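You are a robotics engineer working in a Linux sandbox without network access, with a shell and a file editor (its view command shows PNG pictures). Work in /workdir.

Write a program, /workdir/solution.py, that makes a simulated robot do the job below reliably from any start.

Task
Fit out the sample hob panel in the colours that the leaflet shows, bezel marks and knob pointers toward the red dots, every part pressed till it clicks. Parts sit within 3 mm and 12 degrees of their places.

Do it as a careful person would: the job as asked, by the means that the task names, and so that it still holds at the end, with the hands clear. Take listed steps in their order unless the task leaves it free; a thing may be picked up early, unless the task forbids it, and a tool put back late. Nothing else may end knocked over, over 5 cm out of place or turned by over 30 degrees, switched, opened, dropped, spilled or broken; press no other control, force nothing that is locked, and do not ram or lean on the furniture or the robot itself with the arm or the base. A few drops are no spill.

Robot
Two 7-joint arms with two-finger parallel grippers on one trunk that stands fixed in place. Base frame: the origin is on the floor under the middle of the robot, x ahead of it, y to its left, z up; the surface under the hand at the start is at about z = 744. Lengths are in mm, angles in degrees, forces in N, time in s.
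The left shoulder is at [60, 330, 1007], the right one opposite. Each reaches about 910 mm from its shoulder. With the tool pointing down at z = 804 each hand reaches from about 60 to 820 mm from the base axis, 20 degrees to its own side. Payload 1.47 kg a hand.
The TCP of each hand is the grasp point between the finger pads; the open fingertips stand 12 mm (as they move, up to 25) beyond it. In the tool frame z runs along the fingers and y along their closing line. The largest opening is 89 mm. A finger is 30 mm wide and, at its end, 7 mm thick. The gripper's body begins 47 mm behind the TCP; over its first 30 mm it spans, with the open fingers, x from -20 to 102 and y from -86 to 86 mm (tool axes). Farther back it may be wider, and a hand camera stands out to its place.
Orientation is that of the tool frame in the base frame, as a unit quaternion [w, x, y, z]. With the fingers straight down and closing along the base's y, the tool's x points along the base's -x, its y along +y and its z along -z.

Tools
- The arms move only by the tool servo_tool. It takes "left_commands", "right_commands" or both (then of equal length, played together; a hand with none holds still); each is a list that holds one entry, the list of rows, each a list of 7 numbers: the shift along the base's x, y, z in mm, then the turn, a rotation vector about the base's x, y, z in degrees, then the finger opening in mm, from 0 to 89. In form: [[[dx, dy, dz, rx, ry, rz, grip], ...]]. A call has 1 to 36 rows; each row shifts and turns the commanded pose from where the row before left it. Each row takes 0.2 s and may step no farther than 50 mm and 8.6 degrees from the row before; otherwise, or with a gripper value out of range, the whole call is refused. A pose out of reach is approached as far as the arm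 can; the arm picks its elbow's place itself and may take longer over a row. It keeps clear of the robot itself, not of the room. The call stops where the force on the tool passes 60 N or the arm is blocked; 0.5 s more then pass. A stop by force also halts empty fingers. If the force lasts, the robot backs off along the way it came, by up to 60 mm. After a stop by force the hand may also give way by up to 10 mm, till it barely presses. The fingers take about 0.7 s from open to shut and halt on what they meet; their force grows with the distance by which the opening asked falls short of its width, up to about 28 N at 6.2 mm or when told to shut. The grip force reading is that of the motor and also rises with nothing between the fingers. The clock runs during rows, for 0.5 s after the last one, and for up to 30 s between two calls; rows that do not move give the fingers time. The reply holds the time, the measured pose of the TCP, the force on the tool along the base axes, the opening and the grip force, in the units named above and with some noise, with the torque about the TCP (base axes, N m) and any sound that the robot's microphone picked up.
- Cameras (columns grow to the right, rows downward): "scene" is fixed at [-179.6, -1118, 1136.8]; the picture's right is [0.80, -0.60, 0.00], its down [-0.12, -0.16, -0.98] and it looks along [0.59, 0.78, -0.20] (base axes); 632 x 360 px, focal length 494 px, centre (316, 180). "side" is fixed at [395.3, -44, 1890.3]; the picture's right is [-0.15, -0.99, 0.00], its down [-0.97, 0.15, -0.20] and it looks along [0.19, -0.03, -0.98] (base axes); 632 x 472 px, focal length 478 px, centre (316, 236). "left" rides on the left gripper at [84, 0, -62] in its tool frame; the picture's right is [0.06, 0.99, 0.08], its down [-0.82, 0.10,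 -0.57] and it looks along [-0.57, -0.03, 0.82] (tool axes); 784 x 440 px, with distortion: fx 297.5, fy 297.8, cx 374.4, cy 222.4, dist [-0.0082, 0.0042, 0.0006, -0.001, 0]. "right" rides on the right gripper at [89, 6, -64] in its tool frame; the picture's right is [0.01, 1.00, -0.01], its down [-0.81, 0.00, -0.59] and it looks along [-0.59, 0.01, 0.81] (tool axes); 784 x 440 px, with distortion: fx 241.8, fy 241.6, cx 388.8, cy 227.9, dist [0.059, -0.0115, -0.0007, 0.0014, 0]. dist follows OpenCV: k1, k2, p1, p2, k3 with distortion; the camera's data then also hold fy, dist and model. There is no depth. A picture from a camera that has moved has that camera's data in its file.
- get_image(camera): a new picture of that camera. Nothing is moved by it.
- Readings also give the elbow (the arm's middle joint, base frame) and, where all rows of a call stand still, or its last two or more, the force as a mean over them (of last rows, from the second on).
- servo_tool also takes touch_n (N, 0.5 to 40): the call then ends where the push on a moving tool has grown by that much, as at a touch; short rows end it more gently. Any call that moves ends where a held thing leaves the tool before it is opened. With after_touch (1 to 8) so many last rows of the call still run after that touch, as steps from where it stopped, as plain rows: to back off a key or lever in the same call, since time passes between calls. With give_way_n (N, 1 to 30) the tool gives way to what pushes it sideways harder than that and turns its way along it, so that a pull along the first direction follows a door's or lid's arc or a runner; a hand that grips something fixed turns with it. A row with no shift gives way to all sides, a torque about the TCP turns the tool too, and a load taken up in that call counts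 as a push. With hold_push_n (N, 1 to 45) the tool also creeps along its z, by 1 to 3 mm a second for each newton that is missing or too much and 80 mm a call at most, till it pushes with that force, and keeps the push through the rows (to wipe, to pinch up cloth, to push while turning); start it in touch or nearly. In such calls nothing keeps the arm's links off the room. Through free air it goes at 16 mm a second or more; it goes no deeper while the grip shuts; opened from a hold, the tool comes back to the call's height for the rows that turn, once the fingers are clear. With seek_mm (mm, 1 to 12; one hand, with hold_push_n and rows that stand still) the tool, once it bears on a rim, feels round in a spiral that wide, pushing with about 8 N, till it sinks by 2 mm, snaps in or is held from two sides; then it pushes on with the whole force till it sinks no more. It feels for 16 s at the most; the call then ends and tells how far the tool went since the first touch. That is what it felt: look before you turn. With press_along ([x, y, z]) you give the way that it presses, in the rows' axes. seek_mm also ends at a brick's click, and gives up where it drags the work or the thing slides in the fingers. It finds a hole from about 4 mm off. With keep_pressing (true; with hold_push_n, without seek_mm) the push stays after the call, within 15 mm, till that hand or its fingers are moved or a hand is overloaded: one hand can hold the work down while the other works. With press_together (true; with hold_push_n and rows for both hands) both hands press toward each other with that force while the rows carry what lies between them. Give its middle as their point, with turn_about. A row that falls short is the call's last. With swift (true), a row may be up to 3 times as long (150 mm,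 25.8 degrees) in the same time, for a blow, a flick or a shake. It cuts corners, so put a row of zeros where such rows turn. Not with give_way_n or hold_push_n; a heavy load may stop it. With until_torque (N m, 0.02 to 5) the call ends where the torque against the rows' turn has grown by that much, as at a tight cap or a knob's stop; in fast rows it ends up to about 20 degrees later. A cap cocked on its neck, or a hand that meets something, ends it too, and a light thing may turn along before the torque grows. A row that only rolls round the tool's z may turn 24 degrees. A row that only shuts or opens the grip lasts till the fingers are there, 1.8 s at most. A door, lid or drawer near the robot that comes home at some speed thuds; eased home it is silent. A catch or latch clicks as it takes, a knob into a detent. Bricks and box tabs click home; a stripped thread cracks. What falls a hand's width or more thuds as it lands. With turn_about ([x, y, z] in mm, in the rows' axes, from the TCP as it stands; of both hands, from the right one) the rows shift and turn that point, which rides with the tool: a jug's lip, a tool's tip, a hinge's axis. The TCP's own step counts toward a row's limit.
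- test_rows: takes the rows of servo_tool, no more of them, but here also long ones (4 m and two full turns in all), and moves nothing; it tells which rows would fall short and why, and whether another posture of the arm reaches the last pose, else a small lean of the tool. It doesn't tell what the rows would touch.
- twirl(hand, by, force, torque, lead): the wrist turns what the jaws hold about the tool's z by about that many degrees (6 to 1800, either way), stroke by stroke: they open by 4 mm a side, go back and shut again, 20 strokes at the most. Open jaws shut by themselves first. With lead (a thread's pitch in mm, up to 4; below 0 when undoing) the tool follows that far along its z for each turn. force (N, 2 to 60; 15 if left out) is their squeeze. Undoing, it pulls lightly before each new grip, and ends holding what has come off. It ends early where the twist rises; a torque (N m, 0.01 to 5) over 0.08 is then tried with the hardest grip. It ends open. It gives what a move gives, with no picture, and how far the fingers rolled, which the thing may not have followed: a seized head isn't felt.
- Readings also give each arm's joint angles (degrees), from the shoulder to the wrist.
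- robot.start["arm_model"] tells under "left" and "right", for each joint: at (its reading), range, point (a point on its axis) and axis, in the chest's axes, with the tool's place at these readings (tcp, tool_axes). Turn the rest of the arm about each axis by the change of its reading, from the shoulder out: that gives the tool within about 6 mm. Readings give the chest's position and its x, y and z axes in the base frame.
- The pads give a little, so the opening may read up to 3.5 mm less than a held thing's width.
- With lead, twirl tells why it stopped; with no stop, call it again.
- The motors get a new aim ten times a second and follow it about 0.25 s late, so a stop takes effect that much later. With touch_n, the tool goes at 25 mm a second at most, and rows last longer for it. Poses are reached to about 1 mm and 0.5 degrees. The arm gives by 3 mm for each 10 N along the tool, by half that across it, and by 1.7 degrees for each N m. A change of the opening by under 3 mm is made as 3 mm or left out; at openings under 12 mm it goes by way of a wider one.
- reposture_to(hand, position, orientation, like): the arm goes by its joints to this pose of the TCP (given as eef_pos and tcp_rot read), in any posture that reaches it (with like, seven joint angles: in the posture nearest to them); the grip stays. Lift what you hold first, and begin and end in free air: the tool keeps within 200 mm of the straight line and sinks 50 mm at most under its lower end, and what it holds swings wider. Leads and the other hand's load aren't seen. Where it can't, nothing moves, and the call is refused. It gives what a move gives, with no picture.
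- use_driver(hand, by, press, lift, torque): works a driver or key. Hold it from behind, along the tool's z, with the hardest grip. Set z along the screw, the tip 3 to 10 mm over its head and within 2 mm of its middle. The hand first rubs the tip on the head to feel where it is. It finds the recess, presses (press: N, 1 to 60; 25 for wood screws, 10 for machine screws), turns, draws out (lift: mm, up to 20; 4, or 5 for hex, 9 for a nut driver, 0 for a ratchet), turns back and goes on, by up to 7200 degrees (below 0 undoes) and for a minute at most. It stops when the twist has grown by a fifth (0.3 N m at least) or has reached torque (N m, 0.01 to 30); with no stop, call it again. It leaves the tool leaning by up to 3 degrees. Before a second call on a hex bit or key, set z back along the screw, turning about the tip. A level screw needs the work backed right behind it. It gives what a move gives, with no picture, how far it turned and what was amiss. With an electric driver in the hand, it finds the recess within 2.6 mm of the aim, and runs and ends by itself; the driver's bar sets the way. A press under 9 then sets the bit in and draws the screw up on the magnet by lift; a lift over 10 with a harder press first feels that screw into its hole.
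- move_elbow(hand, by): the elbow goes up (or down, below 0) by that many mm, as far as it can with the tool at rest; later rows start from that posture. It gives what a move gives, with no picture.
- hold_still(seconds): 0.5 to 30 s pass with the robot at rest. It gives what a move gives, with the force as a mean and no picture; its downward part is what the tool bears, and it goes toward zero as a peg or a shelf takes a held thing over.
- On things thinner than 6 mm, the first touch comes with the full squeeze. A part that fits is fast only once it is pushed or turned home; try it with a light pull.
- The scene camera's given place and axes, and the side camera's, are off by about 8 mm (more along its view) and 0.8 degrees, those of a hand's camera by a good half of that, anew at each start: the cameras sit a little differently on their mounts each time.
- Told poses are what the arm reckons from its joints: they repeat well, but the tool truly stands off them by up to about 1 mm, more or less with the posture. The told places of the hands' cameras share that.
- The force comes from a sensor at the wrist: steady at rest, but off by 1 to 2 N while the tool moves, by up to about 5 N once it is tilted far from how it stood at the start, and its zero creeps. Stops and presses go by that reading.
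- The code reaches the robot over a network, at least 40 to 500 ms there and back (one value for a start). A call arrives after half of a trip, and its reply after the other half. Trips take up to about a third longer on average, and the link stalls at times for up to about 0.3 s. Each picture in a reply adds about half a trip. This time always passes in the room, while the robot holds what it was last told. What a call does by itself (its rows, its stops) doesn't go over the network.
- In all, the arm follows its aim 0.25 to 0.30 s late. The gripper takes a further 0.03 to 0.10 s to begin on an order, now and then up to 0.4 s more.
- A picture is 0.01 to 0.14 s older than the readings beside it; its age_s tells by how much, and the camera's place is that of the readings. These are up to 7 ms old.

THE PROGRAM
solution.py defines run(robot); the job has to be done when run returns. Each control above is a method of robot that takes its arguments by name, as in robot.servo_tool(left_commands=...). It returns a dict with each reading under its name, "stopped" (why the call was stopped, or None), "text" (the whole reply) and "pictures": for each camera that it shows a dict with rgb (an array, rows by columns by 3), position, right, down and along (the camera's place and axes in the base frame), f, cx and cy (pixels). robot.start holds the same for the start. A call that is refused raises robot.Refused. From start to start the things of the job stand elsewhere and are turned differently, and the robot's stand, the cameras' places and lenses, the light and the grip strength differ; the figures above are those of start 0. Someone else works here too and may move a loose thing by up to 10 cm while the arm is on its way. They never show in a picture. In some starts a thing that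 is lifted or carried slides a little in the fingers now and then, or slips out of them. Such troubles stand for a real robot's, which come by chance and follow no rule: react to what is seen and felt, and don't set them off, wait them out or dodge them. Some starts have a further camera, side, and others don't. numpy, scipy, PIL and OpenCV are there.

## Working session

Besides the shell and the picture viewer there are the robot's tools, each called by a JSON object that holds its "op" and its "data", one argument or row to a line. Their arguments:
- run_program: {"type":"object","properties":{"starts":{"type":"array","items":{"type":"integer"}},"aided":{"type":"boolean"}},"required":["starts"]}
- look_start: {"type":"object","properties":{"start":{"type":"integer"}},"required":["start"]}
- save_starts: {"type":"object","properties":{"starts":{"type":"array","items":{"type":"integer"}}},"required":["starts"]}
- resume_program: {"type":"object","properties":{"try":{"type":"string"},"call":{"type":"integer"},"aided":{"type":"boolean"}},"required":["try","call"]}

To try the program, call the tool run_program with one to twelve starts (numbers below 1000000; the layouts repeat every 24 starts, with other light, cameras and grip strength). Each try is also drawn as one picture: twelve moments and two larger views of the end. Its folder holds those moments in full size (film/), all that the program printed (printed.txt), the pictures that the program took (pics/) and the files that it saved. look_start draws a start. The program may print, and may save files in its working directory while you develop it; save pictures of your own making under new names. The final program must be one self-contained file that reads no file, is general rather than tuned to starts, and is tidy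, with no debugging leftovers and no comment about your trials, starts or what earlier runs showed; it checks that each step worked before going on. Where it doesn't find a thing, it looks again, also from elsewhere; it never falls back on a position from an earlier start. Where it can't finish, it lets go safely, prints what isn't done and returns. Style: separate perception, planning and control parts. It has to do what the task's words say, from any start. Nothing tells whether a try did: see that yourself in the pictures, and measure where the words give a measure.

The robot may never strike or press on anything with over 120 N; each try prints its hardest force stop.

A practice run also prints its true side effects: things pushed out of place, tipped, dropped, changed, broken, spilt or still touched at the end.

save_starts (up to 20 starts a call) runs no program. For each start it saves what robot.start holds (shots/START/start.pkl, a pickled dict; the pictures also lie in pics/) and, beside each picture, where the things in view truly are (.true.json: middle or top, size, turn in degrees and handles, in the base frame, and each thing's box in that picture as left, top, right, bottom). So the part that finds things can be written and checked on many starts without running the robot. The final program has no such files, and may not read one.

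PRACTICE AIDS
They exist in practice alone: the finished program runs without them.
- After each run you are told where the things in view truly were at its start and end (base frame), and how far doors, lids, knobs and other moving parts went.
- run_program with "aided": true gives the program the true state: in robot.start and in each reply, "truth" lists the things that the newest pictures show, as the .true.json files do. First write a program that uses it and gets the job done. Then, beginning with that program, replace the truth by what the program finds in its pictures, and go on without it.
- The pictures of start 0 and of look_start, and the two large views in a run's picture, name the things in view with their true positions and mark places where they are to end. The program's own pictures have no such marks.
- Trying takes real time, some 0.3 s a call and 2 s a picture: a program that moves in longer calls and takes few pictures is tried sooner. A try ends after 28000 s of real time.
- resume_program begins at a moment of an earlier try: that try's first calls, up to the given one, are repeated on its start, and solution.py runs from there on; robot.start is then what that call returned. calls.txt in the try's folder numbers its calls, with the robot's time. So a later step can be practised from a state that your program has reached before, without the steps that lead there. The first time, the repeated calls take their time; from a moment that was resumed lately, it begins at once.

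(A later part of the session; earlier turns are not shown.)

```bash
        if options:
            return min(options, key=lambda option: option[0])[1]
    return None


def plan_set_down(world, hand, held, stance, takers):
    """A stance that sets a held part on a free spot, from which one of the takers can pick it."""
    hang = (held.foot - stance.position) @ turn("z", stance.yaw)
    spots = world.panel.to_base(level_grid(np.arange(-200.0, 500.0, 15.0),
                                           np.arange(-170.0, 171.0, 10.0), -PANEL_HEIGHT))
    spots = spots[world.on_table(spots)]
    room = np.minimum(world.clearance(spots) - world.scale * held.kind.radius, 45.0)
    way = np.linalg.norm(spots - at_height(stance.position, world.table_z), axis=1)
    for index in np.argsort(way / 25.0 - room):
        spot = spots[index]
        if room[index] < 12.0 or not set(takers) & set(hands_over(spot, 25.0)):
            continue
        for roll in (np.clip(roll_of(hand, stance), -120.0, 120.0), 0.0, 60.0, -60.0):
            yaw = azimuth(hand, spot) + roll
            down = Stance(spot - turn("z", yaw) @ hang, yaw, stance.lean)
            points = down.position + gripper_points(2 * held.kind.radius + 14) @ down.axes.T
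            if in_reach(hand, down, 15.0) and world.clearance(points).min() > 4.0:
                return down, spot
    raise Trouble("there is no free spot on the table")


def plan_way(world, hand, start, goal, hang):
    """Stances that lead up, over the things on the table and down; the load hangs that far."""
    z = world.free_height(start.position, goal.position) + hang + 12.0
    first, last = (end.at_height(max(z, end.position[2])) for end in (start, goal))

    def drawn_in(stance):
        excess = level_distance(stance.position, SHOULDER[hand]) - 640.0
        return stance.shifted(-max(excess, 0.0) * direction(azimuth(hand, stance.position)))

    way = [first, last, goal]
    if abs(start.lean - goal.lean) > 12.0 or (goal.lean and abs(wrap(start.yaw - goal.yaw)) > 45.0):
        way[1:1] = [drawn_in(end) for end in (first, last) if abs(end.lean) > 5.0]
    return way


def survey_stances(hand, again=False):
    """Stances from which a hand's camera takes in its half of the table."""
    side = SIDE[hand]
    if again:
        return [Stance(np.array([x, side * y, 990.0]), 0.0, 20.0)
                for x, y in ((430.0, 480.0), (430.0, 130.0), (650.0, 130.0), (650.0, 480.0))]
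    return [Stance(np.array([560.0, side * y, 1020.0]), -90.0 * side, 15.0)
            for y in (470.0, 260.0, 50.0)]


def calibration_stances(hand, panel):
    """Stances over the spindles that differ in roll, height and lean."""
    over = panel.to_base([105.0, 0.0, 0.0])
    ahead = azimuth(hand, over)
    over = over - max(level_distance(over, SHOULDER[hand]) - 660.0, 0.0) * direction(ahead)
    side = SIDE[hand]
    return [Stance(over + 210.0 * UP - 30.0 * direction(ahead), ahead - 50.0 * side, 25.0),
            Stance(over + 105.0 * UP, ahead - 120.0 * side),
            Stance(over + 150.0 * UP, ahead - 40.0 * side),
            Stance(over + 100.0 * UP - 30.0 * direction(ahead), ahead + 20.0 * side, 30.0),
            Stance(over + 90.0 * UP, ahead + 50.0 * side),
            Stance(over + 120.0 * UP, ahead + 120.0 * side)]


def reading_stance(leaflet, hand, mount, distance):
    """A stance that has the chart in front of the camera, which sits at mount in the tool frame."""
    options = []
    for yaw, lean, slant in itertools.product(range(-180, 180, 10), range(-45, 1, 15), (18, 26, 34)):
        axes = tool_axes(yaw, lean)
        sight = axes @ [-math.sin(math.radians(slant)), 0.0, math.cos(math.radians(slant))]
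        stance = Stance(leaflet.chart - distance * sight - axes @ mount, yaw, lean)
        facing = -sight @ leaflet.axes[:, 2]
        if facing > 0.7 and in_reach(hand, stance, 5.0):
            points = stance.position + gripper_points(OPEN) @ axes.T
            if (leaflet.from_base(points)[:, 2].min() > 25.0
                    and points[:, 2].min() > leaflet.foot[2] + 60.0):
                options.append((facing, stance))
    return max(options, key=lambda option: option[0])[1] if options else None


E
sed -i 's/^    score: float = 0.0  # how well the picture matched/&\n    hue: float = None/' src/10_head.py
cat > src/70_control.py <<'E'
# ======================================================================================
# Control
# ======================================================================================

JOINT_STIFFNESS = 1000.0 * np.array([1400.0, 1400.0, 930.0, 930.0, 930.0, 750.0, 750.0])  # N mm/rad
TOOL_GIVE = np.diag([0.15, 0.15, 0.3])  # mm/N with the fingers straight down
ROW_TURN = 8.3
ROWS_A_CALL = 36


class Slipped(Trouble):
    """The held part left the fingers."""


class Arm:
    """One arm with its gripper and camera. It keeps track of the pose last commanded."""

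    def __init__(self, robot, hand):
        self.robot, self.hand = robot, hand
        self.model = robot.start["arm_model"][hand]
        self.mount_error, self.tint = np.zeros(6), None
        self.sounds = []
        self._read(robot.start)
        self.aim, self.aim_axes = self.position, self.axes
        self.grip = min(self.gap, OPEN)

    def _read(self, reply):
        self.position = np.array(reply[f"{self.hand}_eef_pos"], float)
        self.axes = Rotation.from_quat(np.roll(reply[f"{self.hand}_tcp_rot"], -1)).as_matrix()
        self.force = np.array(reply[f"{self.hand}_contact_force"], float)
        self.gap = float(reply[f"{self.hand}_finger_gap"])
        self.joints = np.array(reply[f"{self.hand}_joint angles"], float)
        self._listen(reply)

    def _listen(self, reply):
        self.sounds += [line for line in reply["text"].splitlines() if line.startswith("heard")]

    def heard_click(self):
        return any("snap" in sound or "click" in sound for sound in self.sounds)

    @staticmethod
    def _stance(position, axes):
        return Stance(position, wrap(heading(axes[:, 1]) + 90.0), heading([-axes[2, 2], axes[2, 0]]))

    @property
    def stance(self):
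        return self._stance(self.position, self.axes)

    def look(self, raw=False):
        reply = self.robot.get_image(camera=self.hand)
        self._listen(reply)
        view = View(reply["pictures"][self.hand], self.hand, self.position, self.axes, self.gap)
        return view if raw else view.corrected(self.mount_error, self.tint)

    def play(self, steps, **options):
        """Runs rows of shifts and turns, and returns why they were stopped, if they were."""
        rows = [[*map(float, step), float(self.grip)] for step in steps]
        reply = self.robot.servo_tool(**{f"{self.hand}_commands": [rows]}, **options)
        self._read(reply)
        stopped = reply["stopped"] or ""
        shift = np.sum(rows, axis=0)[:3]
        self.aim = self.aim + shift
        for row in rows:
            self.aim_axes = turn_by(row[3:6]) @ self.aim_axes
        if "on the row's line" in stopped:
            self.aim = self.aim + shift * (shift @ (self.position - self.aim)) / (shift @ shift)
        elif stopped or "hold_push_n" in options or "out of reach" in reply["text"]:
            self.aim, self.aim_axes = self.position, self.axes
        return stopped

    def _steps_to(self, goal, pace):
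        """Rows to a stance, which roll the last joint the way round that its range allows."""
        start = self._stance(self.aim, self.aim_axes)
        joint = SIDE[self.hand] * self.joints[6]
        rolls = joint + wrap(roll_of(self.hand, start) - joint), roll_of(self.hand, goal)
        for count in itertools.count(int(np.linalg.norm(goal.position - self.aim) / pace) + 1):
            places = np.linspace(self.aim, goal.position, count + 1)
            turns = zip(places, np.linspace(*rolls, count + 1),
                        np.linspace(start.lean, goal.lean, count + 1))
            axes = [tool_axes(azimuth(self.hand, place) + roll, lean) for place, roll, lean in turns]
            axes[0] = self.aim_axes
            turns = np.array([turn_between(a, b) for a, b in zip(axes, axes[1:])])
            if np.linalg.norm(turns[1:], axis=1).max(initial=0.0) < ROW_TURN and (
                    count > 1 or np.linalg.norm(turns[0]) < ROW_TURN):
                break
        steps = np.hstack([np.diff(places, axis=0), turns])
        pieces = int(np.linalg.norm(turns[0]) / ROW_TURN) + 1
        return np.vstack([np.tile(steps[0] / pieces, (pieces, 1)), steps[1:]])

    def is_at(self, goal, mm, degrees):
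        return (np.linalg.norm(goal.position - self.position) < mm
                and np.linalg.norm(turn_between(self.axes, goal.axes)) < degrees)

    def move(self, goal, pace=45.0):
        """Goes straight to a stance through free air."""
        for last_try in (False, True):
            steps = self._steps_to(goal, pace)
            for first in range(0, len(steps), ROWS_A_CALL):
                stopped = self.play(steps[first:first + ROWS_A_CALL])
                if stopped:
                    raise Trouble(f"the {self.hand} hand was {stopped}")
            if self.is_at(goal, 6.0, 3.0):
                return
            if not last_try:
                self.raise_elbow()
        raise Trouble(f"the {self.hand} hand does not reach {np.round(goal.position)}")

    def follow(self, way):
        for stance in way:
            if not self.is_at(stance, 3.0, 1.5):
                self.move(stance)

    def move_exactly(self, goal):
        """Goes to a stance close by, allowing for how far the arm now stands off its aim."""
        self.move(goal.shifted(np.clip(self.aim - self.position, -2.0, 2.0)), pace=15.0)

    def raise_elbow(self):
        try:
            self._read(self.robot.move_elbow(hand=self.hand, by=150))
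        except self.robot.Refused:
            pass
        self.aim, self.aim_axes = self.position, self.axes

    def shift(self, shift, pace=15.0, **options):
        count = min(int(np.linalg.norm(shift) / pace) + 1, ROWS_A_CALL)
        return self.play([[*(np.asarray(shift) / count), 0.0, 0.0, 0.0]] * count, **options)

    def set_grip(self, opening):
        self.grip = float(np.clip(opening, 0.0, OPEN))
        return self.play([np.zeros(6)])

    def feel_down(self, depth, force=2.5, pace=1.5):
        """Lowers the tool until it touches something; tells whether it did."""
        return bool(self.shift(-depth * UP, pace, touch_n=force))

    def seek(self, radius, force):
        """Lets the held part feel for its seat in a spiral and sink into it."""
        return self.play([np.zeros(6)] * 3, hold_push_n=force, seek_mm=radius)

    def _jacobian(self):
        """How the tool shifts and turns with each joint."""
        rotation, offset, axes, points = np.eye(3), np.zeros(3), [], []
        for axis, point, angle in zip(self.model["axis"], self.model["point"],
                                      self.joints - self.model["at"]):
            axes.append(rotation @ axis)
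            points.append(rotation @ point + offset)
            joint = turn_by(axes[-1] * angle)
            rotation, offset = joint @ rotation, joint @ (offset - points[-1]) + points[-1]
        tcp = rotation @ self.model["tcp"] + offset
        return np.vstack([np.cross(axes, tcp - np.array(points)).T, np.transpose(axes)])

    def change_load(self, change):
        """Changes the force on a tool that bears on something, aiming off by the arm's give."""
        jacobian = self._jacobian()
        give = jacobian @ (jacobian[:3].T @ change / JOINT_STIFFNESS)
        step = -np.concatenate([give[:3] + TOOL_GIVE @ change, np.degrees(give[3:])])
        count = int(np.linalg.norm(step[:3]) / 2.5) + 1
        return self.play([step / count] * count + [np.zeros(6)])

    def press_until_click(self, forces):
        """From a light touch, pushes straight down in steps until it clicks, then eases off."""
        zero = self.force
        for force in forces:
            stopped = self.change_load(force * UP - (self.force - zero))
            if stopped or self.heard_click():
                break
        self.change_load(zero - self.force)


E
cat > src/80_job.py <<'E'
# ======================================================================================
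# The job
# ======================================================================================

PRESS_FORCES = (10.0, 18.0, 26.0, 34.0, 42.0, 50.0)


class Job:
    def __init__(self, robot):
        self.arms = {hand: Arm(robot, hand) for hand in SIDE}
        self.arm = None
        self.world = None
        self.steps = []

    # ---- Moving about ----

    def use(self, hand):
        """Makes a hand the working one, with the other one out of its way."""
        if self.arm is not self.arms[hand]:
            self.park(next(arm for arm in self.arms.values() if arm.hand != hand))
            self.arm = self.arms[hand]

    def park(self, arm):
        if self.world:
            arm.follow(plan_way(self.world, arm.hand, arm.stance, parking(arm.hand), 40.0))
        else:
            arm.follow([parking(arm.hand)])

    def travel(self, goal, hang=28.0):
        hang += 8.0 * (max(abs(goal.lean), abs(self.arm.stance.lean)) > 5.0)
        self.arm.follow(plan_way(self.world, self.arm.hand, self.arm.stance, goal, hang))

    def tour(self, hand, stances):
        self.use(hand)
        views = []
        for stance in stances:
            self.arm.move(stance)
            views.append(self.arm.look(raw=True))
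        return views

    # ---- Getting to know the table ----

    def survey(self):
        views = [view for hand in SIDE for view in self.tour(hand, survey_stances(hand))]
        panel = find_panel(views)
        close = [view for hand in reversed(SIDE)
                 for view in self.tour(hand, calibration_stances(hand, panel))]
        panel, errors, counts, miss = calibrate(views + close, panel)
        note("cal", panel, errors, counts, miss)
        for hand, arm in self.arms.items():
            arm.mount_error = errors[hand]
            arm.tint = plate_tint([v.corrected(errors[hand]) for v in close if v.hand == hand], panel)
        views = [view.corrected(errors[view.hand], self.arms[view.hand].tint) for view in views]
        leaflet = find_leaflet(views, panel)
        note("leaflet", leaflet)
        self.world = World(panel, leaflet)
        for view in views:
            self.world.observe(view)

    def read_leaflet(self):
        leaflet = self.world.leaflet
        hands = sorted(SIDE, key=lambda hand: level_distance(leaflet.chart, SHOULDER[hand]))
        for distance, hand in itertools.product((150.0, 175.0, 210.0), hands):
            stance = reading_stance(leaflet, hand, np.array([88.0, 0.0, -63.0]), distance)
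            if stance:
                self.use(hand)
                back = stance.shifted(leaflet.axes[:, 2] * 90.0)
                self.arm.follow([back, stance])
                note("read", hand, stance, distance)
                self.arm.look()
                self.arm.follow([back])
                break
        self.steps = plan_steps(["black", "white", "red", "purple"],
                                ["yellow", "blue", "white", "orange"])
        self.world.seats = [seat for step in self.steps for seat in step]

    # ---- Taking a part ----

    def approach(self, part, seat):
        """Hovers by a part until a close look confirms it; returns the part as seen and a grasp."""
        world, arm = self.world, self.arm
        for looks in range(6):
            grasp = plan_grasp(world, arm.hand, part, arm.stance.yaw, seat)
            if grasp is None:
                return part, None
            hover = grasp.stance.at_height(world.table_z + 72.0)
            if not hover.lean and in_reach(arm.hand, hover.shifted(-20.0 * direction(hover.yaw))):
                hover = hover.shifted(-20.0 * direction(hover.yaw))
            if looks and arm.is_at(hover, 15.0, 25.0):
                return part, grasp
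            arm.grip = min(grasp.opening + 10.0, OPEN)
            self.travel(hover)
            seen = [new for new in world.observe(arm.look()) if new.name == part.name]
            if not seen:
                world.parts = [other for other in world.parts if other is not part]
                raise Trouble(f"the {part.name} is not where it was")
            part = min(seen, key=lambda new: level_distance(new.foot, part.foot))
        raise Trouble(f"the {part.name} can't be made out")

    def pick(self, part, grasp):
        """Grips and lifts a part; returns where its foot and angle are against the tool."""
        world, arm = self.world, self.arm
        arm.grip = grasp.opening
        arm.move(grasp.stance.at_height(arm.position[2]))
        depth = world.scale * (part.kind.height - part.kind.grip_height * (not grasp.stance.lean)) + 4
        arm.move_exactly(grasp.stance.shifted(depth * UP))
        arm.feel_down(arm.position[2] - grasp.stance.position[2], force=5.0, pace=3.0)
        if arm.position[2] > grasp.stance.position[2] + 2.5:
            raise Trouble(f"the fingers met something beside the {part.name}")
        arm.set_grip(0.0)
        if abs(arm.gap - grasp.width) > (5.0 if grasp.stance.lean else 2.0):
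            raise Trouble(f"the fingers closed to {arm.gap} mm on the {part.name}")
        world.parts.remove(part)
        stance = arm.stance
        hang = (part.foot - stance.position) @ turn("z", stance.yaw) * [1.0, 0.0, 1.0]
        twist = (part.angle or 0.0) - stance.yaw
        if part.kind.length:
            twist -= wrap(twist, 90.0)
        return hang, twist

    def hand_over(self, part, takers):
        hand = min(SIDE, key=lambda hand: level_distance(part.foot, SHOULDER[hand]))
        self.use(hand)
        world, arm = self.world, self.arm
        part, grasp = self.approach(part, None)
        if grasp is None:
            raise Trouble(f"the {part.name} can't be gripped")
        hang, twist = self.pick(part, grasp)
        down, spot = plan_set_down(world, hand, part, arm.stance, takers)
        self.travel(down.shifted(42.0 * UP), -hang[2])
        world.observe(arm.look())
        arm.move(down.shifted(8.0 * UP))
        arm.feel_down(14.0)
        arm.set_grip(grasp.opening + 4.0)
        part.foot, part.angle = spot, None if part.angle is None else down.yaw + twist
        world.parts.append(part)
        arm.move(down.shifted(45.0 * UP))

    # ---- Fitting a part ----

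    def insert(self, part, seat, hang, twist):
        world, arm = self.world, self.arm
        yaw, _ = choose_seat_yaw(world, arm.hand, seat, 0.0, twist)
        home = Stance(world.foot_of(seat) - turn("z", yaw) @ hang, yaw)
        arm.move(arm.stance.shifted(42.0 * UP))
        arm.look()
        self.travel(home.at_height(world.free_height(home.position, home.position) - hang[2] + 12),
                    -hang[2])
        arm.look()
        lead_in = world.scale * seat.kind.lead_in
        arm.sounds.clear()
        arm.move_exactly(home.shifted((lead_in + 5.0) * UP))
        arm.feel_down(lead_in + 8.0, force=2.0)
        for radius in (3.0, 3.0, 5.0):
            note("proud", arm.position - home.position)
            if arm.position[2] - home.position[2] < 2.8:
                break
            arm.seek(radius, 4.5)
        else:
            raise Trouble(f"the {seat.name} does not go in")
        arm.set_grip(arm.gap + 8.0)
        seat.filled = True

    def press(self, seat):
        world, arm = self.world, self.arm
        gap = world.scale * seat.kind.press_gap
        top = Stance(world.foot_of(seat) + (world.scale * seat.kind.height + tip_length(gap)) * UP,
                     arm.stance.yaw)
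        arm.move(top.shifted(30.0 * UP))
        arm.look()
        if not arm.heard_click():
            arm.grip = gap
            arm.move_exactly(top.shifted(6.0 * UP))
            arm.feel_down(9.0)
            note("top", arm.position - top.position)
            arm.press_until_click(PRESS_FORCES)
            note("top after", arm.position - top.position)
            arm.move(top.shifted(20.0 * UP))
        seat.clicked = arm.heard_click()

    def fit(self, seat, part):
        world = self.world
        hands = fitting_hands(world, part, seat)
        if hands:
            self.use(self.arm.hand if self.arm.hand in hands else hands[0])
            part, grasp = self.approach(part, seat)
            if grasp:
                self.insert(part, seat, *self.pick(part, grasp))
                self.press(seat)
                return
        self.hand_over(part, hands_over(world.foot_of(seat)))

    def work(self):
        self.survey()
        self.read_leaflet()
        for step in self.steps:
            for _ in range(10):
                seats = [seat for seat in step if not seat.filled]
                if not seats:
                    break
                seat, part = choose_task(self.world, seats, self.arm.hand)
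                note("===", seat.name, part)
                try:
                    if part is None:
                        raise Trouble("no part")
                    self.fit(seat, part)
                except Trouble as trouble:
                    print(trouble)
                    note("TROUBLE", trouble)
                    self.arm.look()
                    self.arm.set_grip(self.arm.gap + 10.0)
                    self.arm.move(self.arm.stance.at_height(900.0))
                    self.arm.set_grip(OPEN)
                    self.world.observe(self.arm.look())
        self.park(self.arm)
        print("not clicked:", [seat.name for seat in self.world.seats if not seat.clicked])


def run(robot):
    Job(robot).work()
E
cat > dev/tail.py <<'E'


# DEV TAIL
import pickle as _pk, time as _tm
np.set_printoptions(suppress=True, precision=1, linewidth=300)
_S = dict(n=0, truth=None, job=None, calls=0)
def note(*a):
    with open('trace.txt', 'a') as f: print(*a, file=f)
class _Spy:
    def __init__(s, r): s.r = r; s.start = r.start; s.Refused = r.Refused
    def __getattr__(s, name):
        def call(**kw):
            r = getattr(s.r, name)(**kw); _S['reply'] = r; _S['calls'] += 1
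            if r.get('truth'): _S['truth'] = r['truth']
            if name == 'get_image': return r
            h = kw.get('hand') or ('left' if 'left_commands' in kw else 'right')
            std = ('stopped in', 'stops so far', 't:', 'left_', 'right_', 'chest', 'left joints', 'right joints')
            note(f"#{_S['calls']}", h[0], '' if name == 'servo_tool' else name, 't', r['t'], 'p', np.array(r[h + '_eef_pos']), 'F', np.array(r[h + '_contact_force']), 'g', r[h + '_finger_gap'], 'q', np.round(r[h + '_joint angles']).astype(int),
                 *[f'{k}={v}' for k, v in kw.items() if 'commands' not in k], (r['stopped'] or '').split('; the comm')[0].replace('the force on the tool changed by as much as was asked', 'TOUCH').replace('it sank and bears again, or is held from two sides', 'SANK').split('):')[-1], *[l for l in r['text'].split('\n') if not l.startswith(std)])
            return r
        return call
_look = Arm.look
def _look2(s, raw=False):
    v = _look(s, raw); _S['n'] += 1; w = _S['job'].world
    import sys; who = sys._getframe(1).f_code.co_name
    pic = dict(_S['reply']['pictures'][s.hand]); pic['rgb'] = cv2.imencode('.png', pic['rgb'])[1]
    _pk.dump(dict(tag=who, hand=s.hand, pic=pic, truth=_S['reply'].get('truth'), p=s.position, R=s.axes, gap=s.gap, err=s.mount_error, tint=s.tint,
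                  panel=w and vars(w.panel), leaflet=w and vars(w.leaflet), filled=w and [(x.kind.name, x.u) for x in w.seats if x.filled]), open('log%03d.pkl' % _S['n'], 'wb'))
    near = ''
    if _S['reply'].get('truth') and w:
        t = min(_S['truth'], key=lambda t: np.linalg.norm((np.array(t['centre']) - s.position) * [1, 1, .5]))
        near = (t['name'], ((np.array(t['centre']) - s.position) @ s.axes).round(1).tolist(), 'rel', round(wrap(t['yaw'] + 90 - s.stance.yaw)), 'yaw', t['yaw'], 'tilt', t['tilt'])
    note(f"#{_S['calls']}", 'look', _S['n'], who, *near)
    return v
Arm.look = _look2
def run(robot):
    _S['job'] = j = Job(_Spy(robot)); t = _tm.time(); c = _tm.process_time()
    try: j.work()
    finally: note('real', round(_tm.time() - t), 'cpu', round(_tm.process_time() - c)); print('panel', j.world and j.world.panel)
E
cat > dev/build.sh <<'E'
#!/bin/bash
cd /workdir; cat src/*.py > solution.py
[ -n "$1" ] && cat dev/tail.py >> solution.py
[ -n "$2" ] && cat $2 >> solution.py
python3 -m py_compile solution.py && wc -l solution.py
E
chmod +x dev/build.sh; dev/build.sh dev
python3 - <<'E'
s=open('/workdir/dev/lib.py').read()
s=s.replace("def mkview(l): return View(l['pic'], l['hand'], l['p'], l['R'], l['gap'])","""def mkview(l, cal=None):
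    pic = dict(l['pic'])
    if pic['rgb'].ndim < 3: pic['rgb'] = cv2.imdecode(pic['rgb'], 1)
    v = View(pic, l['hand'], l['p'], l['R'], l['gap'])
    return v.corrected(*cal[l['hand']]) if cal else v
def calof(L): return {l['hand']: (l['err'], l['tint']) for l in L}
def mkworld(L, l=None):
    w = World(Panel(**L[-1]['panel']), Leaflet(**L[-1]['leaflet']))
    w.seats = [s for st in plan_steps(["black", "white", "red", "purple"], ["yellow", "blue", "white", "orange"]) for s in st]
    for s in w.seats: s.filled = bool(l and l['filled']) and (s.kind.name, s.u) in l['filled']
    return w
KN = {'knob bezel': BEZEL, 'hob knob': KNOB, 'centre cap': CAP, 'timer lens': LENS, 'spark key': KEY}""")
open('/workdir/dev/lib.py','w').write(s)
E
cat > dev/t2.py <<'E'
exec(open('dev/lib.py').read())
for st in (0,25,50,75):
    L=logs(f'runs/004_start{st}'); V=[mkview(l) for l in L]; p=find_panel(V); p,e,c,r=calibrate(V,p)
    V=[v.corrected(e[v.hand]) for v in V]
    w=World(p,find_leaflet(V,p)); t=time.time()
    for v in V: w.observe(v)
    print(st,w.leaflet,len(w.parts),round(time.time()-t,1))
    T={tuple(t['centre']):t for l in L for t in l['truth']}
    for q in w.parts:
        t=min(T.values(),key=lambda t:level_distance(t['centre'],q.foot))
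        print(q.name,round(q.score,2),round(level_distance(t['centre'],q.foot)),'' if q.angle is None else round(wrap(q.angle-t['yaw']-90*q.kind.pointed,360 if q.kind.pointed else 180)),end=' | ')
    print()
E
python3 dev/t2.py
```

```text
1483 solution.pyTraceback (most recent call last):
  File "/workdir/dev/t2.py", line 6, in <module>
    for v in V: w.observe(v)
                ~~~~~~~~~^^^
  File "<string>", line 863, in observe
  File "<string>", line 626, in find_all
  File "<string>", line 608, in identify
  File "<string>", line 583, in match
  File "<string>", line 570, in outline
  File "<string>", line 493, in outline
  File "<string>", line 233, in fill_hull
cv2.error: OpenCV(4.12.0) /io/opencv/modules/imgproc/src/drawing.cpp:2404: error: (-215:Assertion failed) points.checkVector(2, CV_32S) >= 0 in function 'fillConvexPoly'
```

```bash
cd /workdir && wc -l src/* dev/* && cat src/10_head.py src/20_view.py
```

```text
     215 src/10_head.py
     120 src/20_view.py
     106 src/30_panel.py
      28 src/40_leaflet.py
     216 src/50_parts.py
     370 src/60_plan.py
     169 src/70_control.py
     220 src/80_job.py
      42 dev/base.py
       5 dev/build.sh
       1 dev/cal0.pkl
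      17 dev/cam.py
      28 dev/cs.py
      30 dev/e2.py
      49 dev/exp.py
      76 dev/geo.py
       8 dev/inhand.py
      16 dev/leafs.py
      26 dev/lib.py
      17 dev/m1.py
      52 dev/m2.py
      69 dev/m3.py
      17 dev/mont.py
      12 dev/summ.py
      11 dev/t1.py
      12 dev/t2.py
      39 dev/tail.py
       2 dev/tr.sh
   11269 dev/vc.pkl
   13242 total
"""Fits out the sample hob panel: bezels, knobs, centre caps, spark key and timer lens.

The file has five parts: the model of the robot and the kit, perception, planning, control
and the job itself. Lengths are in mm, angles in degrees, forces in N, places in the base frame.
"""

import copy
import itertools
import math
from dataclasses import dataclass, field

import cv2
import numpy as np
from scipy import ndimage
from scipy.optimize import least_squares, linear_sum_assignment
from scipy.spatial.transform import Rotation

# ======================================================================================
# Model: the robot, the kit and a little geometry
# ======================================================================================

UP = np.array([0.0, 0.0, 1.0])
SIDE = {"left": 1.0, "right": -1.0}
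SHOULDER = {hand: np.array([60.0, 330.0 * side, 1007.0]) for hand, side in SIDE.items()}
ROUGH_TABLE_Z = 742.0
OPEN = 89.0

# The panel at scale 1. Its u runs from spindle 1 along the row, its v toward the red dots.
PANEL_HEIGHT = 22.0
PANEL_U = (-55.0, 357.0)
PANEL_V = 46.0
SPINDLE_U = (0.0, 70.0, 140.0, 210.0)
SPINDLE_HEIGHT = 21.0
TIMER_U = 280.0
STUD_U = 332.0
RED_DOTS = [(u, 35.55) for u in SPINDLE_U]
NUMERALS = [(-0.28, -36.66), (69.88, -36.42), (140.42, -36.18), (210.45, -36.06)]
PANEL_MARKS = np.array([(u, v, 0.0) for u, v in RED_DOTS + NUMERALS])

LEAFLET_SLOPE = 55.0
LEAFLET_HEIGHT = 275.0


@dataclass(frozen=True)
class Kind:
    """A sort of part, at scale 1."""

    name: str
    profile: tuple      # (radius, height) of its rims; for the lens, half of its width
    width: float        # between the fingers
    grip_height: float  # of the fingertips over its foot
    seat_height: float  # of its foot over the panel's plate once it has clicked
    lead_in: float      # from meeting its seat's rim down to there
    press_gap: float    # finger opening that bears on its top
    length: float = 0.0  # of a part that isn't round
    pointed: bool = False

    @property
    def height(self):
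        return max(z for _, z in self.profile)

    @property
    def radius(self):
        return math.hypot(max(r for r, _ in self.profile), self.length / 2)


BEZEL = Kind("bezel", ((27.0, 0.0), (27.0, 9.0)), 54.0, 1.5, 0.0, 8.0, 36.0, pointed=True)
KNOB = Kind("knob", ((20.5, 0.0), (20.5, 2.0), (16.5, 25.8)), 33.0, 7.0, 9.0, 12.0, 19.0,
            pointed=True)
CAP = Kind("cap", ((10.0, 0.0), (13.2, 7.0), (13.2, 12.3)), 26.4, 6.3, 28.1, 6.7, 0.0)
KEY = Kind("spark key", ((11.0, 0.0), (11.0, 17.2)), 22.0, 4.0, 0.0, 11.5, 0.0)
LENS = Kind("timer lens", ((17.0, 0.0), (17.0, 15.0)), 34.0, 6.0, 0.5, 4.5, 14.0, length=52.0)
BEZEL_BORE = 15.3

# Hue in degrees; None for the colours that have none.
KNOB_COLOURS = {"black": None, "white": None, "red": 357.0, "purple": 266.0}
CAP_COLOURS = {"white": None, "yellow": 48.0, "orange": 17.0, "blue": 221.0}


def wrap(angle, period=360.0):
    return (angle + period / 2) % period - period / 2


def heading(vector):
    return math.degrees(math.atan2(vector[1], vector[0]))


def direction(angle):
    """The level unit vector, or vectors, at a heading."""
    angle = np.radians(angle)
    return np.stack([np.cos(angle), np.sin(angle), np.zeros_like(angle)], axis=-1)


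def turn(axis, angle):
    return Rotation.from_euler(axis, angle, degrees=True).as_matrix()


def turn_by(vector):
    return Rotation.from_rotvec(vector, degrees=True).as_matrix()


def turn_between(before, after):
    return Rotation.from_matrix(after @ before.T).as_rotvec(degrees=True)


def at_height(point, z):
    return np.array([point[0], point[1], z], float)


def level_distance(a, b):
    return math.hypot(a[0] - b[0], a[1] - b[1])


def box_corners(xs, ys, zs):
    return np.array(list(itertools.product(xs, ys, zs)), float)


def level_grid(xs, ys, z=0.0):
    """Points of a level plane, laid out as a picture: x along its rows, y down its columns."""
    x, y = np.meshgrid(xs, ys)
    return np.stack([x, y, np.full(x.shape, z)], axis=-1)


def tool_axes(yaw, lean=0.0):
    """The tool with its camera side at the heading yaw and its fingers leaning that way."""
    return turn("z", yaw) @ turn("y", -lean) @ np.diag([1.0, -1.0, -1.0])


def tip_length(gap):
    """How far the fingertips stand beyond the TCP; they swing on links of 55 mm."""
    return math.sqrt(55.0 ** 2 - (gap / 2 - 9.0) ** 2) - 30.0


def gripper_blocks(gap):
    """The gripper as boxes in the tool frame, each as its ranges of x, y and z."""
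    tip, half = tip_length(gap), gap / 2
    blocks = []
    for side in (-1, 1):
        for thickness, near, far in ((7.5, 0, 18), (13.0, 18, 40), (20.0, 40, 50), (34.0, 50, 75)):
            blocks.append(((-15.0, 15.0), (side * half, side * (half + thickness)),
                           (tip - far, tip - near)))
    return blocks


@dataclass
class Panel:
    origin: np.ndarray  # the foot of spindle 1 on the plate
    yaw: float          # heading of u
    scale: float = 1.0  # of the whole kit

    def to_base(self, points):
        return self.origin + self.scale * np.asarray(points, float) @ turn("z", self.yaw).T

    def from_base(self, points):
        return (np.asarray(points, float) - self.origin) @ turn("z", self.yaw) / self.scale

    @property
    def table_z(self):
        return self.origin[2] - self.scale * PANEL_HEIGHT

    @property
    def middle(self):
        return self.to_base([np.mean(PANEL_U), 0.0, 0.0])

    @property
    def dots_heading(self):
        return self.yaw + 90.0


@dataclass
class Leaflet:
    foot: np.ndarray  # the middle of its lower edge
    yaw: float        # the heading in which it is read, left to right
    width: float

    @property
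    def axes(self):
        """To the right, up the sheet and out of it."""
        return turn("z", self.yaw) @ turn("x", LEAFLET_SLOPE)

    def to_base(self, points):
        return self.foot + np.asarray(points, float) @ self.axes.T

    def from_base(self, points):
        return (np.asarray(points, float) - self.foot) @ self.axes

    @property
    def corners(self):
        length = LEAFLET_HEIGHT / math.sin(math.radians(LEAFLET_SLOPE))
        return self.to_base(box_corners((-self.width / 2, self.width / 2), (0, length), (0,)))

    @property
    def chart(self):
        """The middle of the drawing 'from above'."""
        return self.to_base([0.30 * self.width, 0.17 * self.width, 0.0])


@dataclass(eq=False)
class Part:
    kind: Kind
    foot: np.ndarray    # the point under its middle on what it rests on
    colour: str = ""
    angle: float = None  # heading of its mark, pointer or long side
    score: float = 0.0  # how well the picture matched
    hue: float = None

    @property
    def name(self):
        return f"{self.colour} {self.kind.name}".strip()


class Trouble(Exception):
    """A step did not work."""


# ======================================================================================
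# Perception
# ======================================================================================


def ramp(values, zero, one):
    """A soft threshold: 0 at the first bound, 1 at the second."""
    return np.clip((values - zero) / (one - zero), 0.0, 1.0)


def disc(radius):
    size = 2 * int(round(radius)) + 1
    return cv2.getStructuringElement(cv2.MORPH_ELLIPSE, (size, size))


def fill_hull(mask, points, value=1):
    hull = cv2.convexHull(np.round(np.clip(points, -4000, 4000) * 16).astype(np.int32))
    cv2.fillConvexPoly(mask, hull, value, shift=4)


class View:
    """A picture of a hand camera, with the place of that camera and of its gripper."""

    def __init__(self, picture, hand, tcp, axes, gap):
        self.hand, self.tcp, self.tool, self.gap = hand, tcp, axes, gap
        self.rgb = np.asarray(picture["rgb"], np.float32)
        self.position = np.array(picture["position"], float)
        told = np.column_stack([picture["right"], picture["down"], picture["along"]])
        self.axes = Rotation.from_matrix(told).as_matrix()
        self.focal = np.array([picture["f"], picture.get("fy", picture["f"])])
        self.centre = np.array([picture["cx"], picture["cy"]])
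        self.distortion = np.array(picture.get("dist", np.zeros(5)), float)

    def corrected(self, mount_error, white=None):
        """The same picture with the camera shifted and turned on its mount and its cast removed."""
        view = copy.copy(self)
        view.position = self.position + self.axes @ mount_error[:3]
        view.axes = self.axes @ turn_by(mount_error[3:])
        if white is not None:
            view.rgb = self.rgb / np.asarray(white, np.float32)
        return view

    def project(self, points):
        local = (np.asarray(points, float) - self.position) @ self.axes
        depth = np.maximum(local[..., 2], 1.0)
        x, y = local[..., 0] / depth, local[..., 1] / depth
        k1, k2, p1, p2, k3 = self.distortion
        r2 = x * x + y * y
        near = r2 < 4.5
        r2 = np.minimum(r2, 4.5)
        radial = 1 + r2 * (k1 + r2 * (k2 + r2 * k3))
        column = x * radial + near * (2 * p1 * x * y + p2 * (r2 + 2 * x * x))
        row = y * radial + near * (2 * p2 * x * y + p1 * (r2 + 2 * y * y))
        return np.stack([column, row], axis=-1) * self.focal + self.centre

    def sample(self, image, grid):
        """What an image of this view holds at a grid of points; zero outside of it."""
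        pixels = np.clip(self.project(grid), -10, 4000).astype(np.float32)
        return cv2.remap(image, pixels, None, cv2.INTER_LINEAR)

    def cover(self, solids, margin):
        """1 where none of these convex solids, each given by its corners, is in the picture."""
        mask = np.zeros(self.rgb.shape[:2], np.uint8)
        steps = np.linspace(0.0, 1.0, 25)[:, None, None, None]
        for corners in solids:
            points = (corners[:, None] * steps + corners[None] * (1 - steps)).reshape(-1, 3)
            local = (points - self.position) @ self.axes
            ahead = local[:, 2] > 0.2 * np.linalg.norm(local, axis=1)
            if ahead.sum() > 2:
                fill_hull(mask, self.project(points[ahead]))
        return 1.0 - cv2.dilate(mask, disc(margin)).astype(np.float32)

    def unhidden(self, margin=3):
        """1 where the gripper doesn't hide the room."""
        blocks = gripper_blocks(self.gap) + [((-40.0, 40.0), (-60.0, 60.0), (-110.0, -45.0))]
        return self.cover([self.tcp + box_corners(*b) @ self.tool.T for b in blocks], margin)


class Hues:
    """How much each pixel of a view looks like the green table or like one sort of surface."""

    def __init__(self, view, margin=3):
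        self.seen = view.unhidden(margin)
        logs = np.log(cv2.GaussianBlur(view.rgb, (0, 0), 0.7) + 8.0)
        red, blue = logs[..., 0] - logs[..., 1], logs[..., 2] - logs[..., 1]
        level = logs.max(axis=-1)
        green = (red < -0.13) & (blue < 0.0) & (blue > red - 0.05) & (level > 3.9) & (self.seen > 0)
        if green.sum() < 2000:
            table_red, table_level = -0.3, np.median(level)
        else:
            table_red, table_level = np.median(red[green]), np.median(level[green])
        level = level - table_level
        ungreen = ramp(red, 0.7 * table_red, 0.3 * table_red)
        self.level = level
        self.cool = ramp(blue, 0.06, 0.26)
        self.warm = ungreen * ramp(np.maximum(red, red - blue), 0.22, 0.38) * (1 - self.cool)
        self.red = ramp(red, 0.25, 0.6) * (red > blue)
        self.warm = np.maximum(self.warm, self.red)
        self.cool = self.cool * (1 - self.red)
        plain = (1 - self.warm) * (1 - self.cool)
        self.dark = ramp(level, -0.42, -0.72) * plain
        self.grey = ungreen * plain * (1 - self.dark)
        self.pale = self.grey * ramp(level, -0.3, -0.1)
        self.table = (1 - ungreen) * (1 - self.cool) * (1 - self.dark)


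def plan_view(views, layer, z, step):
    """The mean of one layer of the views' hues over a level plane, and that plane's points."""
    grid = level_grid(np.arange(260.0, 1150.0, step), np.arange(-900.0, 900.0, step), z)
    total = np.zeros(grid.shape[:2], np.float32)
    weights = np.full(grid.shape[:2], 1e-6, np.float32)
    for view in views:
        hues = Hues(view, margin=14)
        steepness = (view.position[2] - z) / np.linalg.norm(grid - view.position, axis=-1)
        weight = view.sample(hues.seen, grid) * steepness ** 6
        total += weight * view.sample(layer(hues), grid)
        weights += weight
    return total / weights, grid
```

```bash
cd /workdir && cat src/30_panel.py src/40_leaflet.py
```

```text
# ---- The panel, which also serves to calibrate the hand cameras ----------------------


def find_panel(views):
    """The panel's rough place: a pale plate with four dark bosses and a dark timer."""
    step, z = 4.0, ROUGH_TABLE_Z + PANEL_HEIGHT
    pale, grid = plan_view(views, lambda hues: hues.pale, z, step)
    span = np.arange(-60, 61) * step
    offsets, middle = level_grid(span, span), np.array([np.mean(PANEL_U), 0.0, 0.0])
    best_score, best = 0.45, None
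    for yaw in np.arange(-180.0, 180.0, 2.5):
        u, v, _ = np.moveaxis(offsets @ turn("z", yaw) + middle, -1, 0)
        outside = np.maximum(np.abs(u - middle[0]) - np.ptp(PANEL_U) / 2, np.abs(v) - PANEL_V)
        to_boss = np.min([np.hypot(u - s, v) for s in SPINDLE_U], axis=0) - 14.0
        to_dark = np.minimum(to_boss, np.maximum(np.abs(u - TIMER_U) - 29.0, np.abs(v) - 19.0))
        plate, dark = (outside < -3) & (to_dark > 3), to_dark < -2
        border = (outside > 4) & (outside < 20)
        kernel = plate / plate.sum() - 0.6 * dark / dark.sum() - 0.4 * border / border.sum()
        _, score, _, (column, row) = cv2.minMaxLoc(cv2.filter2D(pale, -1, kernel))
        if score > best_score:
            best_score, best = score, Panel(grid[row, column] - turn("z", yaw) @ middle, yaw)
    return best


def find_mark(view, panel, centre, is_dot, reach):
    """The middle, in the panel's frame, of a red dot or a numeral near a point of the plate."""
    step = 0.4
    span = np.arange(-reach, reach, step)
    grid = centre + level_grid(span, span)
    patch = view.sample(view.rgb, panel.to_base(grid))
    brightness = patch.mean(axis=-1)
    plate = np.percentile(brightness, 70)
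    if plate < 60:
        return None
    if is_dot:
        ink = (patch[..., 0] - patch[..., 1]) / plate
        ink -= np.median(ink[brightness >= plate])
    else:
        ink = 1 - brightness / cv2.morphologyEx(brightness + 1, cv2.MORPH_CLOSE, disc(4 / step))
    blocked = cv2.morphologyEx(np.uint8(patch.max(axis=-1) < 0.4 * plate), cv2.MORPH_OPEN,
                               disc(2 / step))
    blocked[[0, -1]] = blocked[:, [0, -1]] = 1
    blocked = cv2.dilate(blocked, disc(2)) > 0
    labels, count = ndimage.label(ink > 0.22)
    found = []
    for blob in (labels == label for label in range(1, count + 1)):
        extent = np.ptp(grid[blob], axis=0)[:2]
        low, high = ((5.5, 5.5), (10.0, 10.0)) if is_dot else ((5.0, 9.5), (10.5, 13.5))
        if np.all(extent > low) and np.all(extent < high) and not blocked[blob].any():
            weight = (ink - 0.2) * blob
            found.append((grid * weight[..., None]).sum(axis=(0, 1)) / weight.sum())
    return min(found, key=lambda point: np.linalg.norm(point - centre), default=None)


def find_marks(view, panel, reach):
    """The pixels of the panel's dots and numerals in a view, by their index in PANEL_MARKS."""
    found, shift = {}, np.zeros(3)
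    for index, mark in enumerate(PANEL_MARKS):
        is_dot = index < len(RED_DOTS)
        if index == len(RED_DOTS) and found:
            shift = np.median([point - PANEL_MARKS[i] for i, point in found.items()], axis=0)
        ray = panel.to_base(mark) - view.position
        if -ray[2] > 0.45 * np.linalg.norm(ray):
            point = find_mark(view, panel, mark + shift, is_dot, reach if is_dot else 12.0)
            if point is not None:
                found[index] = point
    return {index: view.project(panel.to_base(point)) for index, point in found.items()}


def calibrate(views, panel):
    """Fits the panel's place and scale and each camera's error on its mount to the views."""
    errors = {hand: np.zeros(6) for hand in SIDE}
    spread = np.tile([5.0, 5.0, 5.0, 0.5, 0.5, 0.5], 2)

    def unpack(x):
        return Panel(x[:3], x[3], x[4] / 100), dict(zip(SIDE, x[5:].reshape(2, 6)))

    def misses(x, sightings):
        trial, trial_errors = unpack(x)
        marks = trial.to_base(PANEL_MARKS)
        pixels = [view.corrected(trial_errors[view.hand]).project(marks[list(found)])
                  - list(found.values()) for view, found in sightings if found]
        return np.concatenate([*(p.ravel() for p in pixels), 0.3 * x[5:] / spread,
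                               [0.03 * (x[4] - 100), 0.02 * (trial.table_z - ROUGH_TABLE_Z)]])

    for reach, tolerance in ((26.0, 2.0), (16.0, 0.5), (11.0, 0.3)):
        sightings = [(view, find_marks(view.corrected(errors[view.hand]), panel, reach))
                     for view in views]
        guess = np.concatenate([panel.origin, [panel.yaw, 100 * panel.scale], *errors.values()])
        fit = least_squares(misses, guess, args=(sightings,), loss="soft_l1", f_scale=tolerance)
        panel, errors = unpack(fit.x)
    counts = {hand: sum(len(found) for view, found in sightings if view.hand == hand)
              for hand in SIDE}
    return panel, errors, counts, float(np.median(np.abs(fit.fun)))


def plate_tint(views, panel):
    """The colour cast of a camera, taken from the panel's grey plate."""
    spots = panel.to_base(level_grid([35.0, 105.0, 175.0], np.linspace(-36.0, 36.0, 9)))
    colours = np.concatenate([view.sample(view.rgb, spots).reshape(-1, 3) for view in views])
    colours = colours[(colours.min(axis=1) > 80) & (colours.max(axis=1) < 248)]
    if len(colours) < 10:
        return np.ones(3)
    return np.median(colours / colours.mean(axis=1, keepdims=True), axis=0)


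# ---- The leaflet ----------------------------------------------------------------------


def find_leaflet(views, panel):
    """The leaflet, by the edge on which its big pale sheet stands behind the panel."""
    step = 3.0
    pale, grid = plan_view(views, lambda hues: hues.pale, panel.table_z, step)
    behind = panel.from_base(grid)[..., 1] * np.sign(direction(panel.dots_heading)[0]) > 90
    sheet = cv2.morphologyEx(np.uint8((pale > 0.5) & behind), cv2.MORPH_CLOSE, disc(1))
    sheet = cv2.morphologyEx(np.uint8(ndimage.binary_fill_holes(sheet)), cv2.MORPH_OPEN,
                             np.ones((25, 7), np.uint8))
    labels, count = ndimage.label(sheet)
    if not count:
        return None
    sheet = labels == 1 + np.argmax(np.bincount(labels.ravel())[1:])
    rows = np.flatnonzero(sheet.any(axis=1))
    front = grid[rows, sheet[rows].argmax(axis=1)]
    lines = [(a, np.cross(UP, b - a) / np.linalg.norm(b - a))
             for a, b in itertools.combinations(front[::8], 2)]
    if not lines:
        return None
    edge = front[max((np.abs((front - a) @ normal) < 5.0 for a, normal in lines), key=np.sum)]
    slope, offset = np.polyfit(edge[:, 1], edge[:, 0], 1)
    right, left = (np.array([slope * y + offset, y, panel.table_z]) for y in edge[[0, -1], 1])
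    width = level_distance(left, right)
    return Leaflet((left + right) / 2, heading(right - left), width) if 340 < width < 540 else None
```

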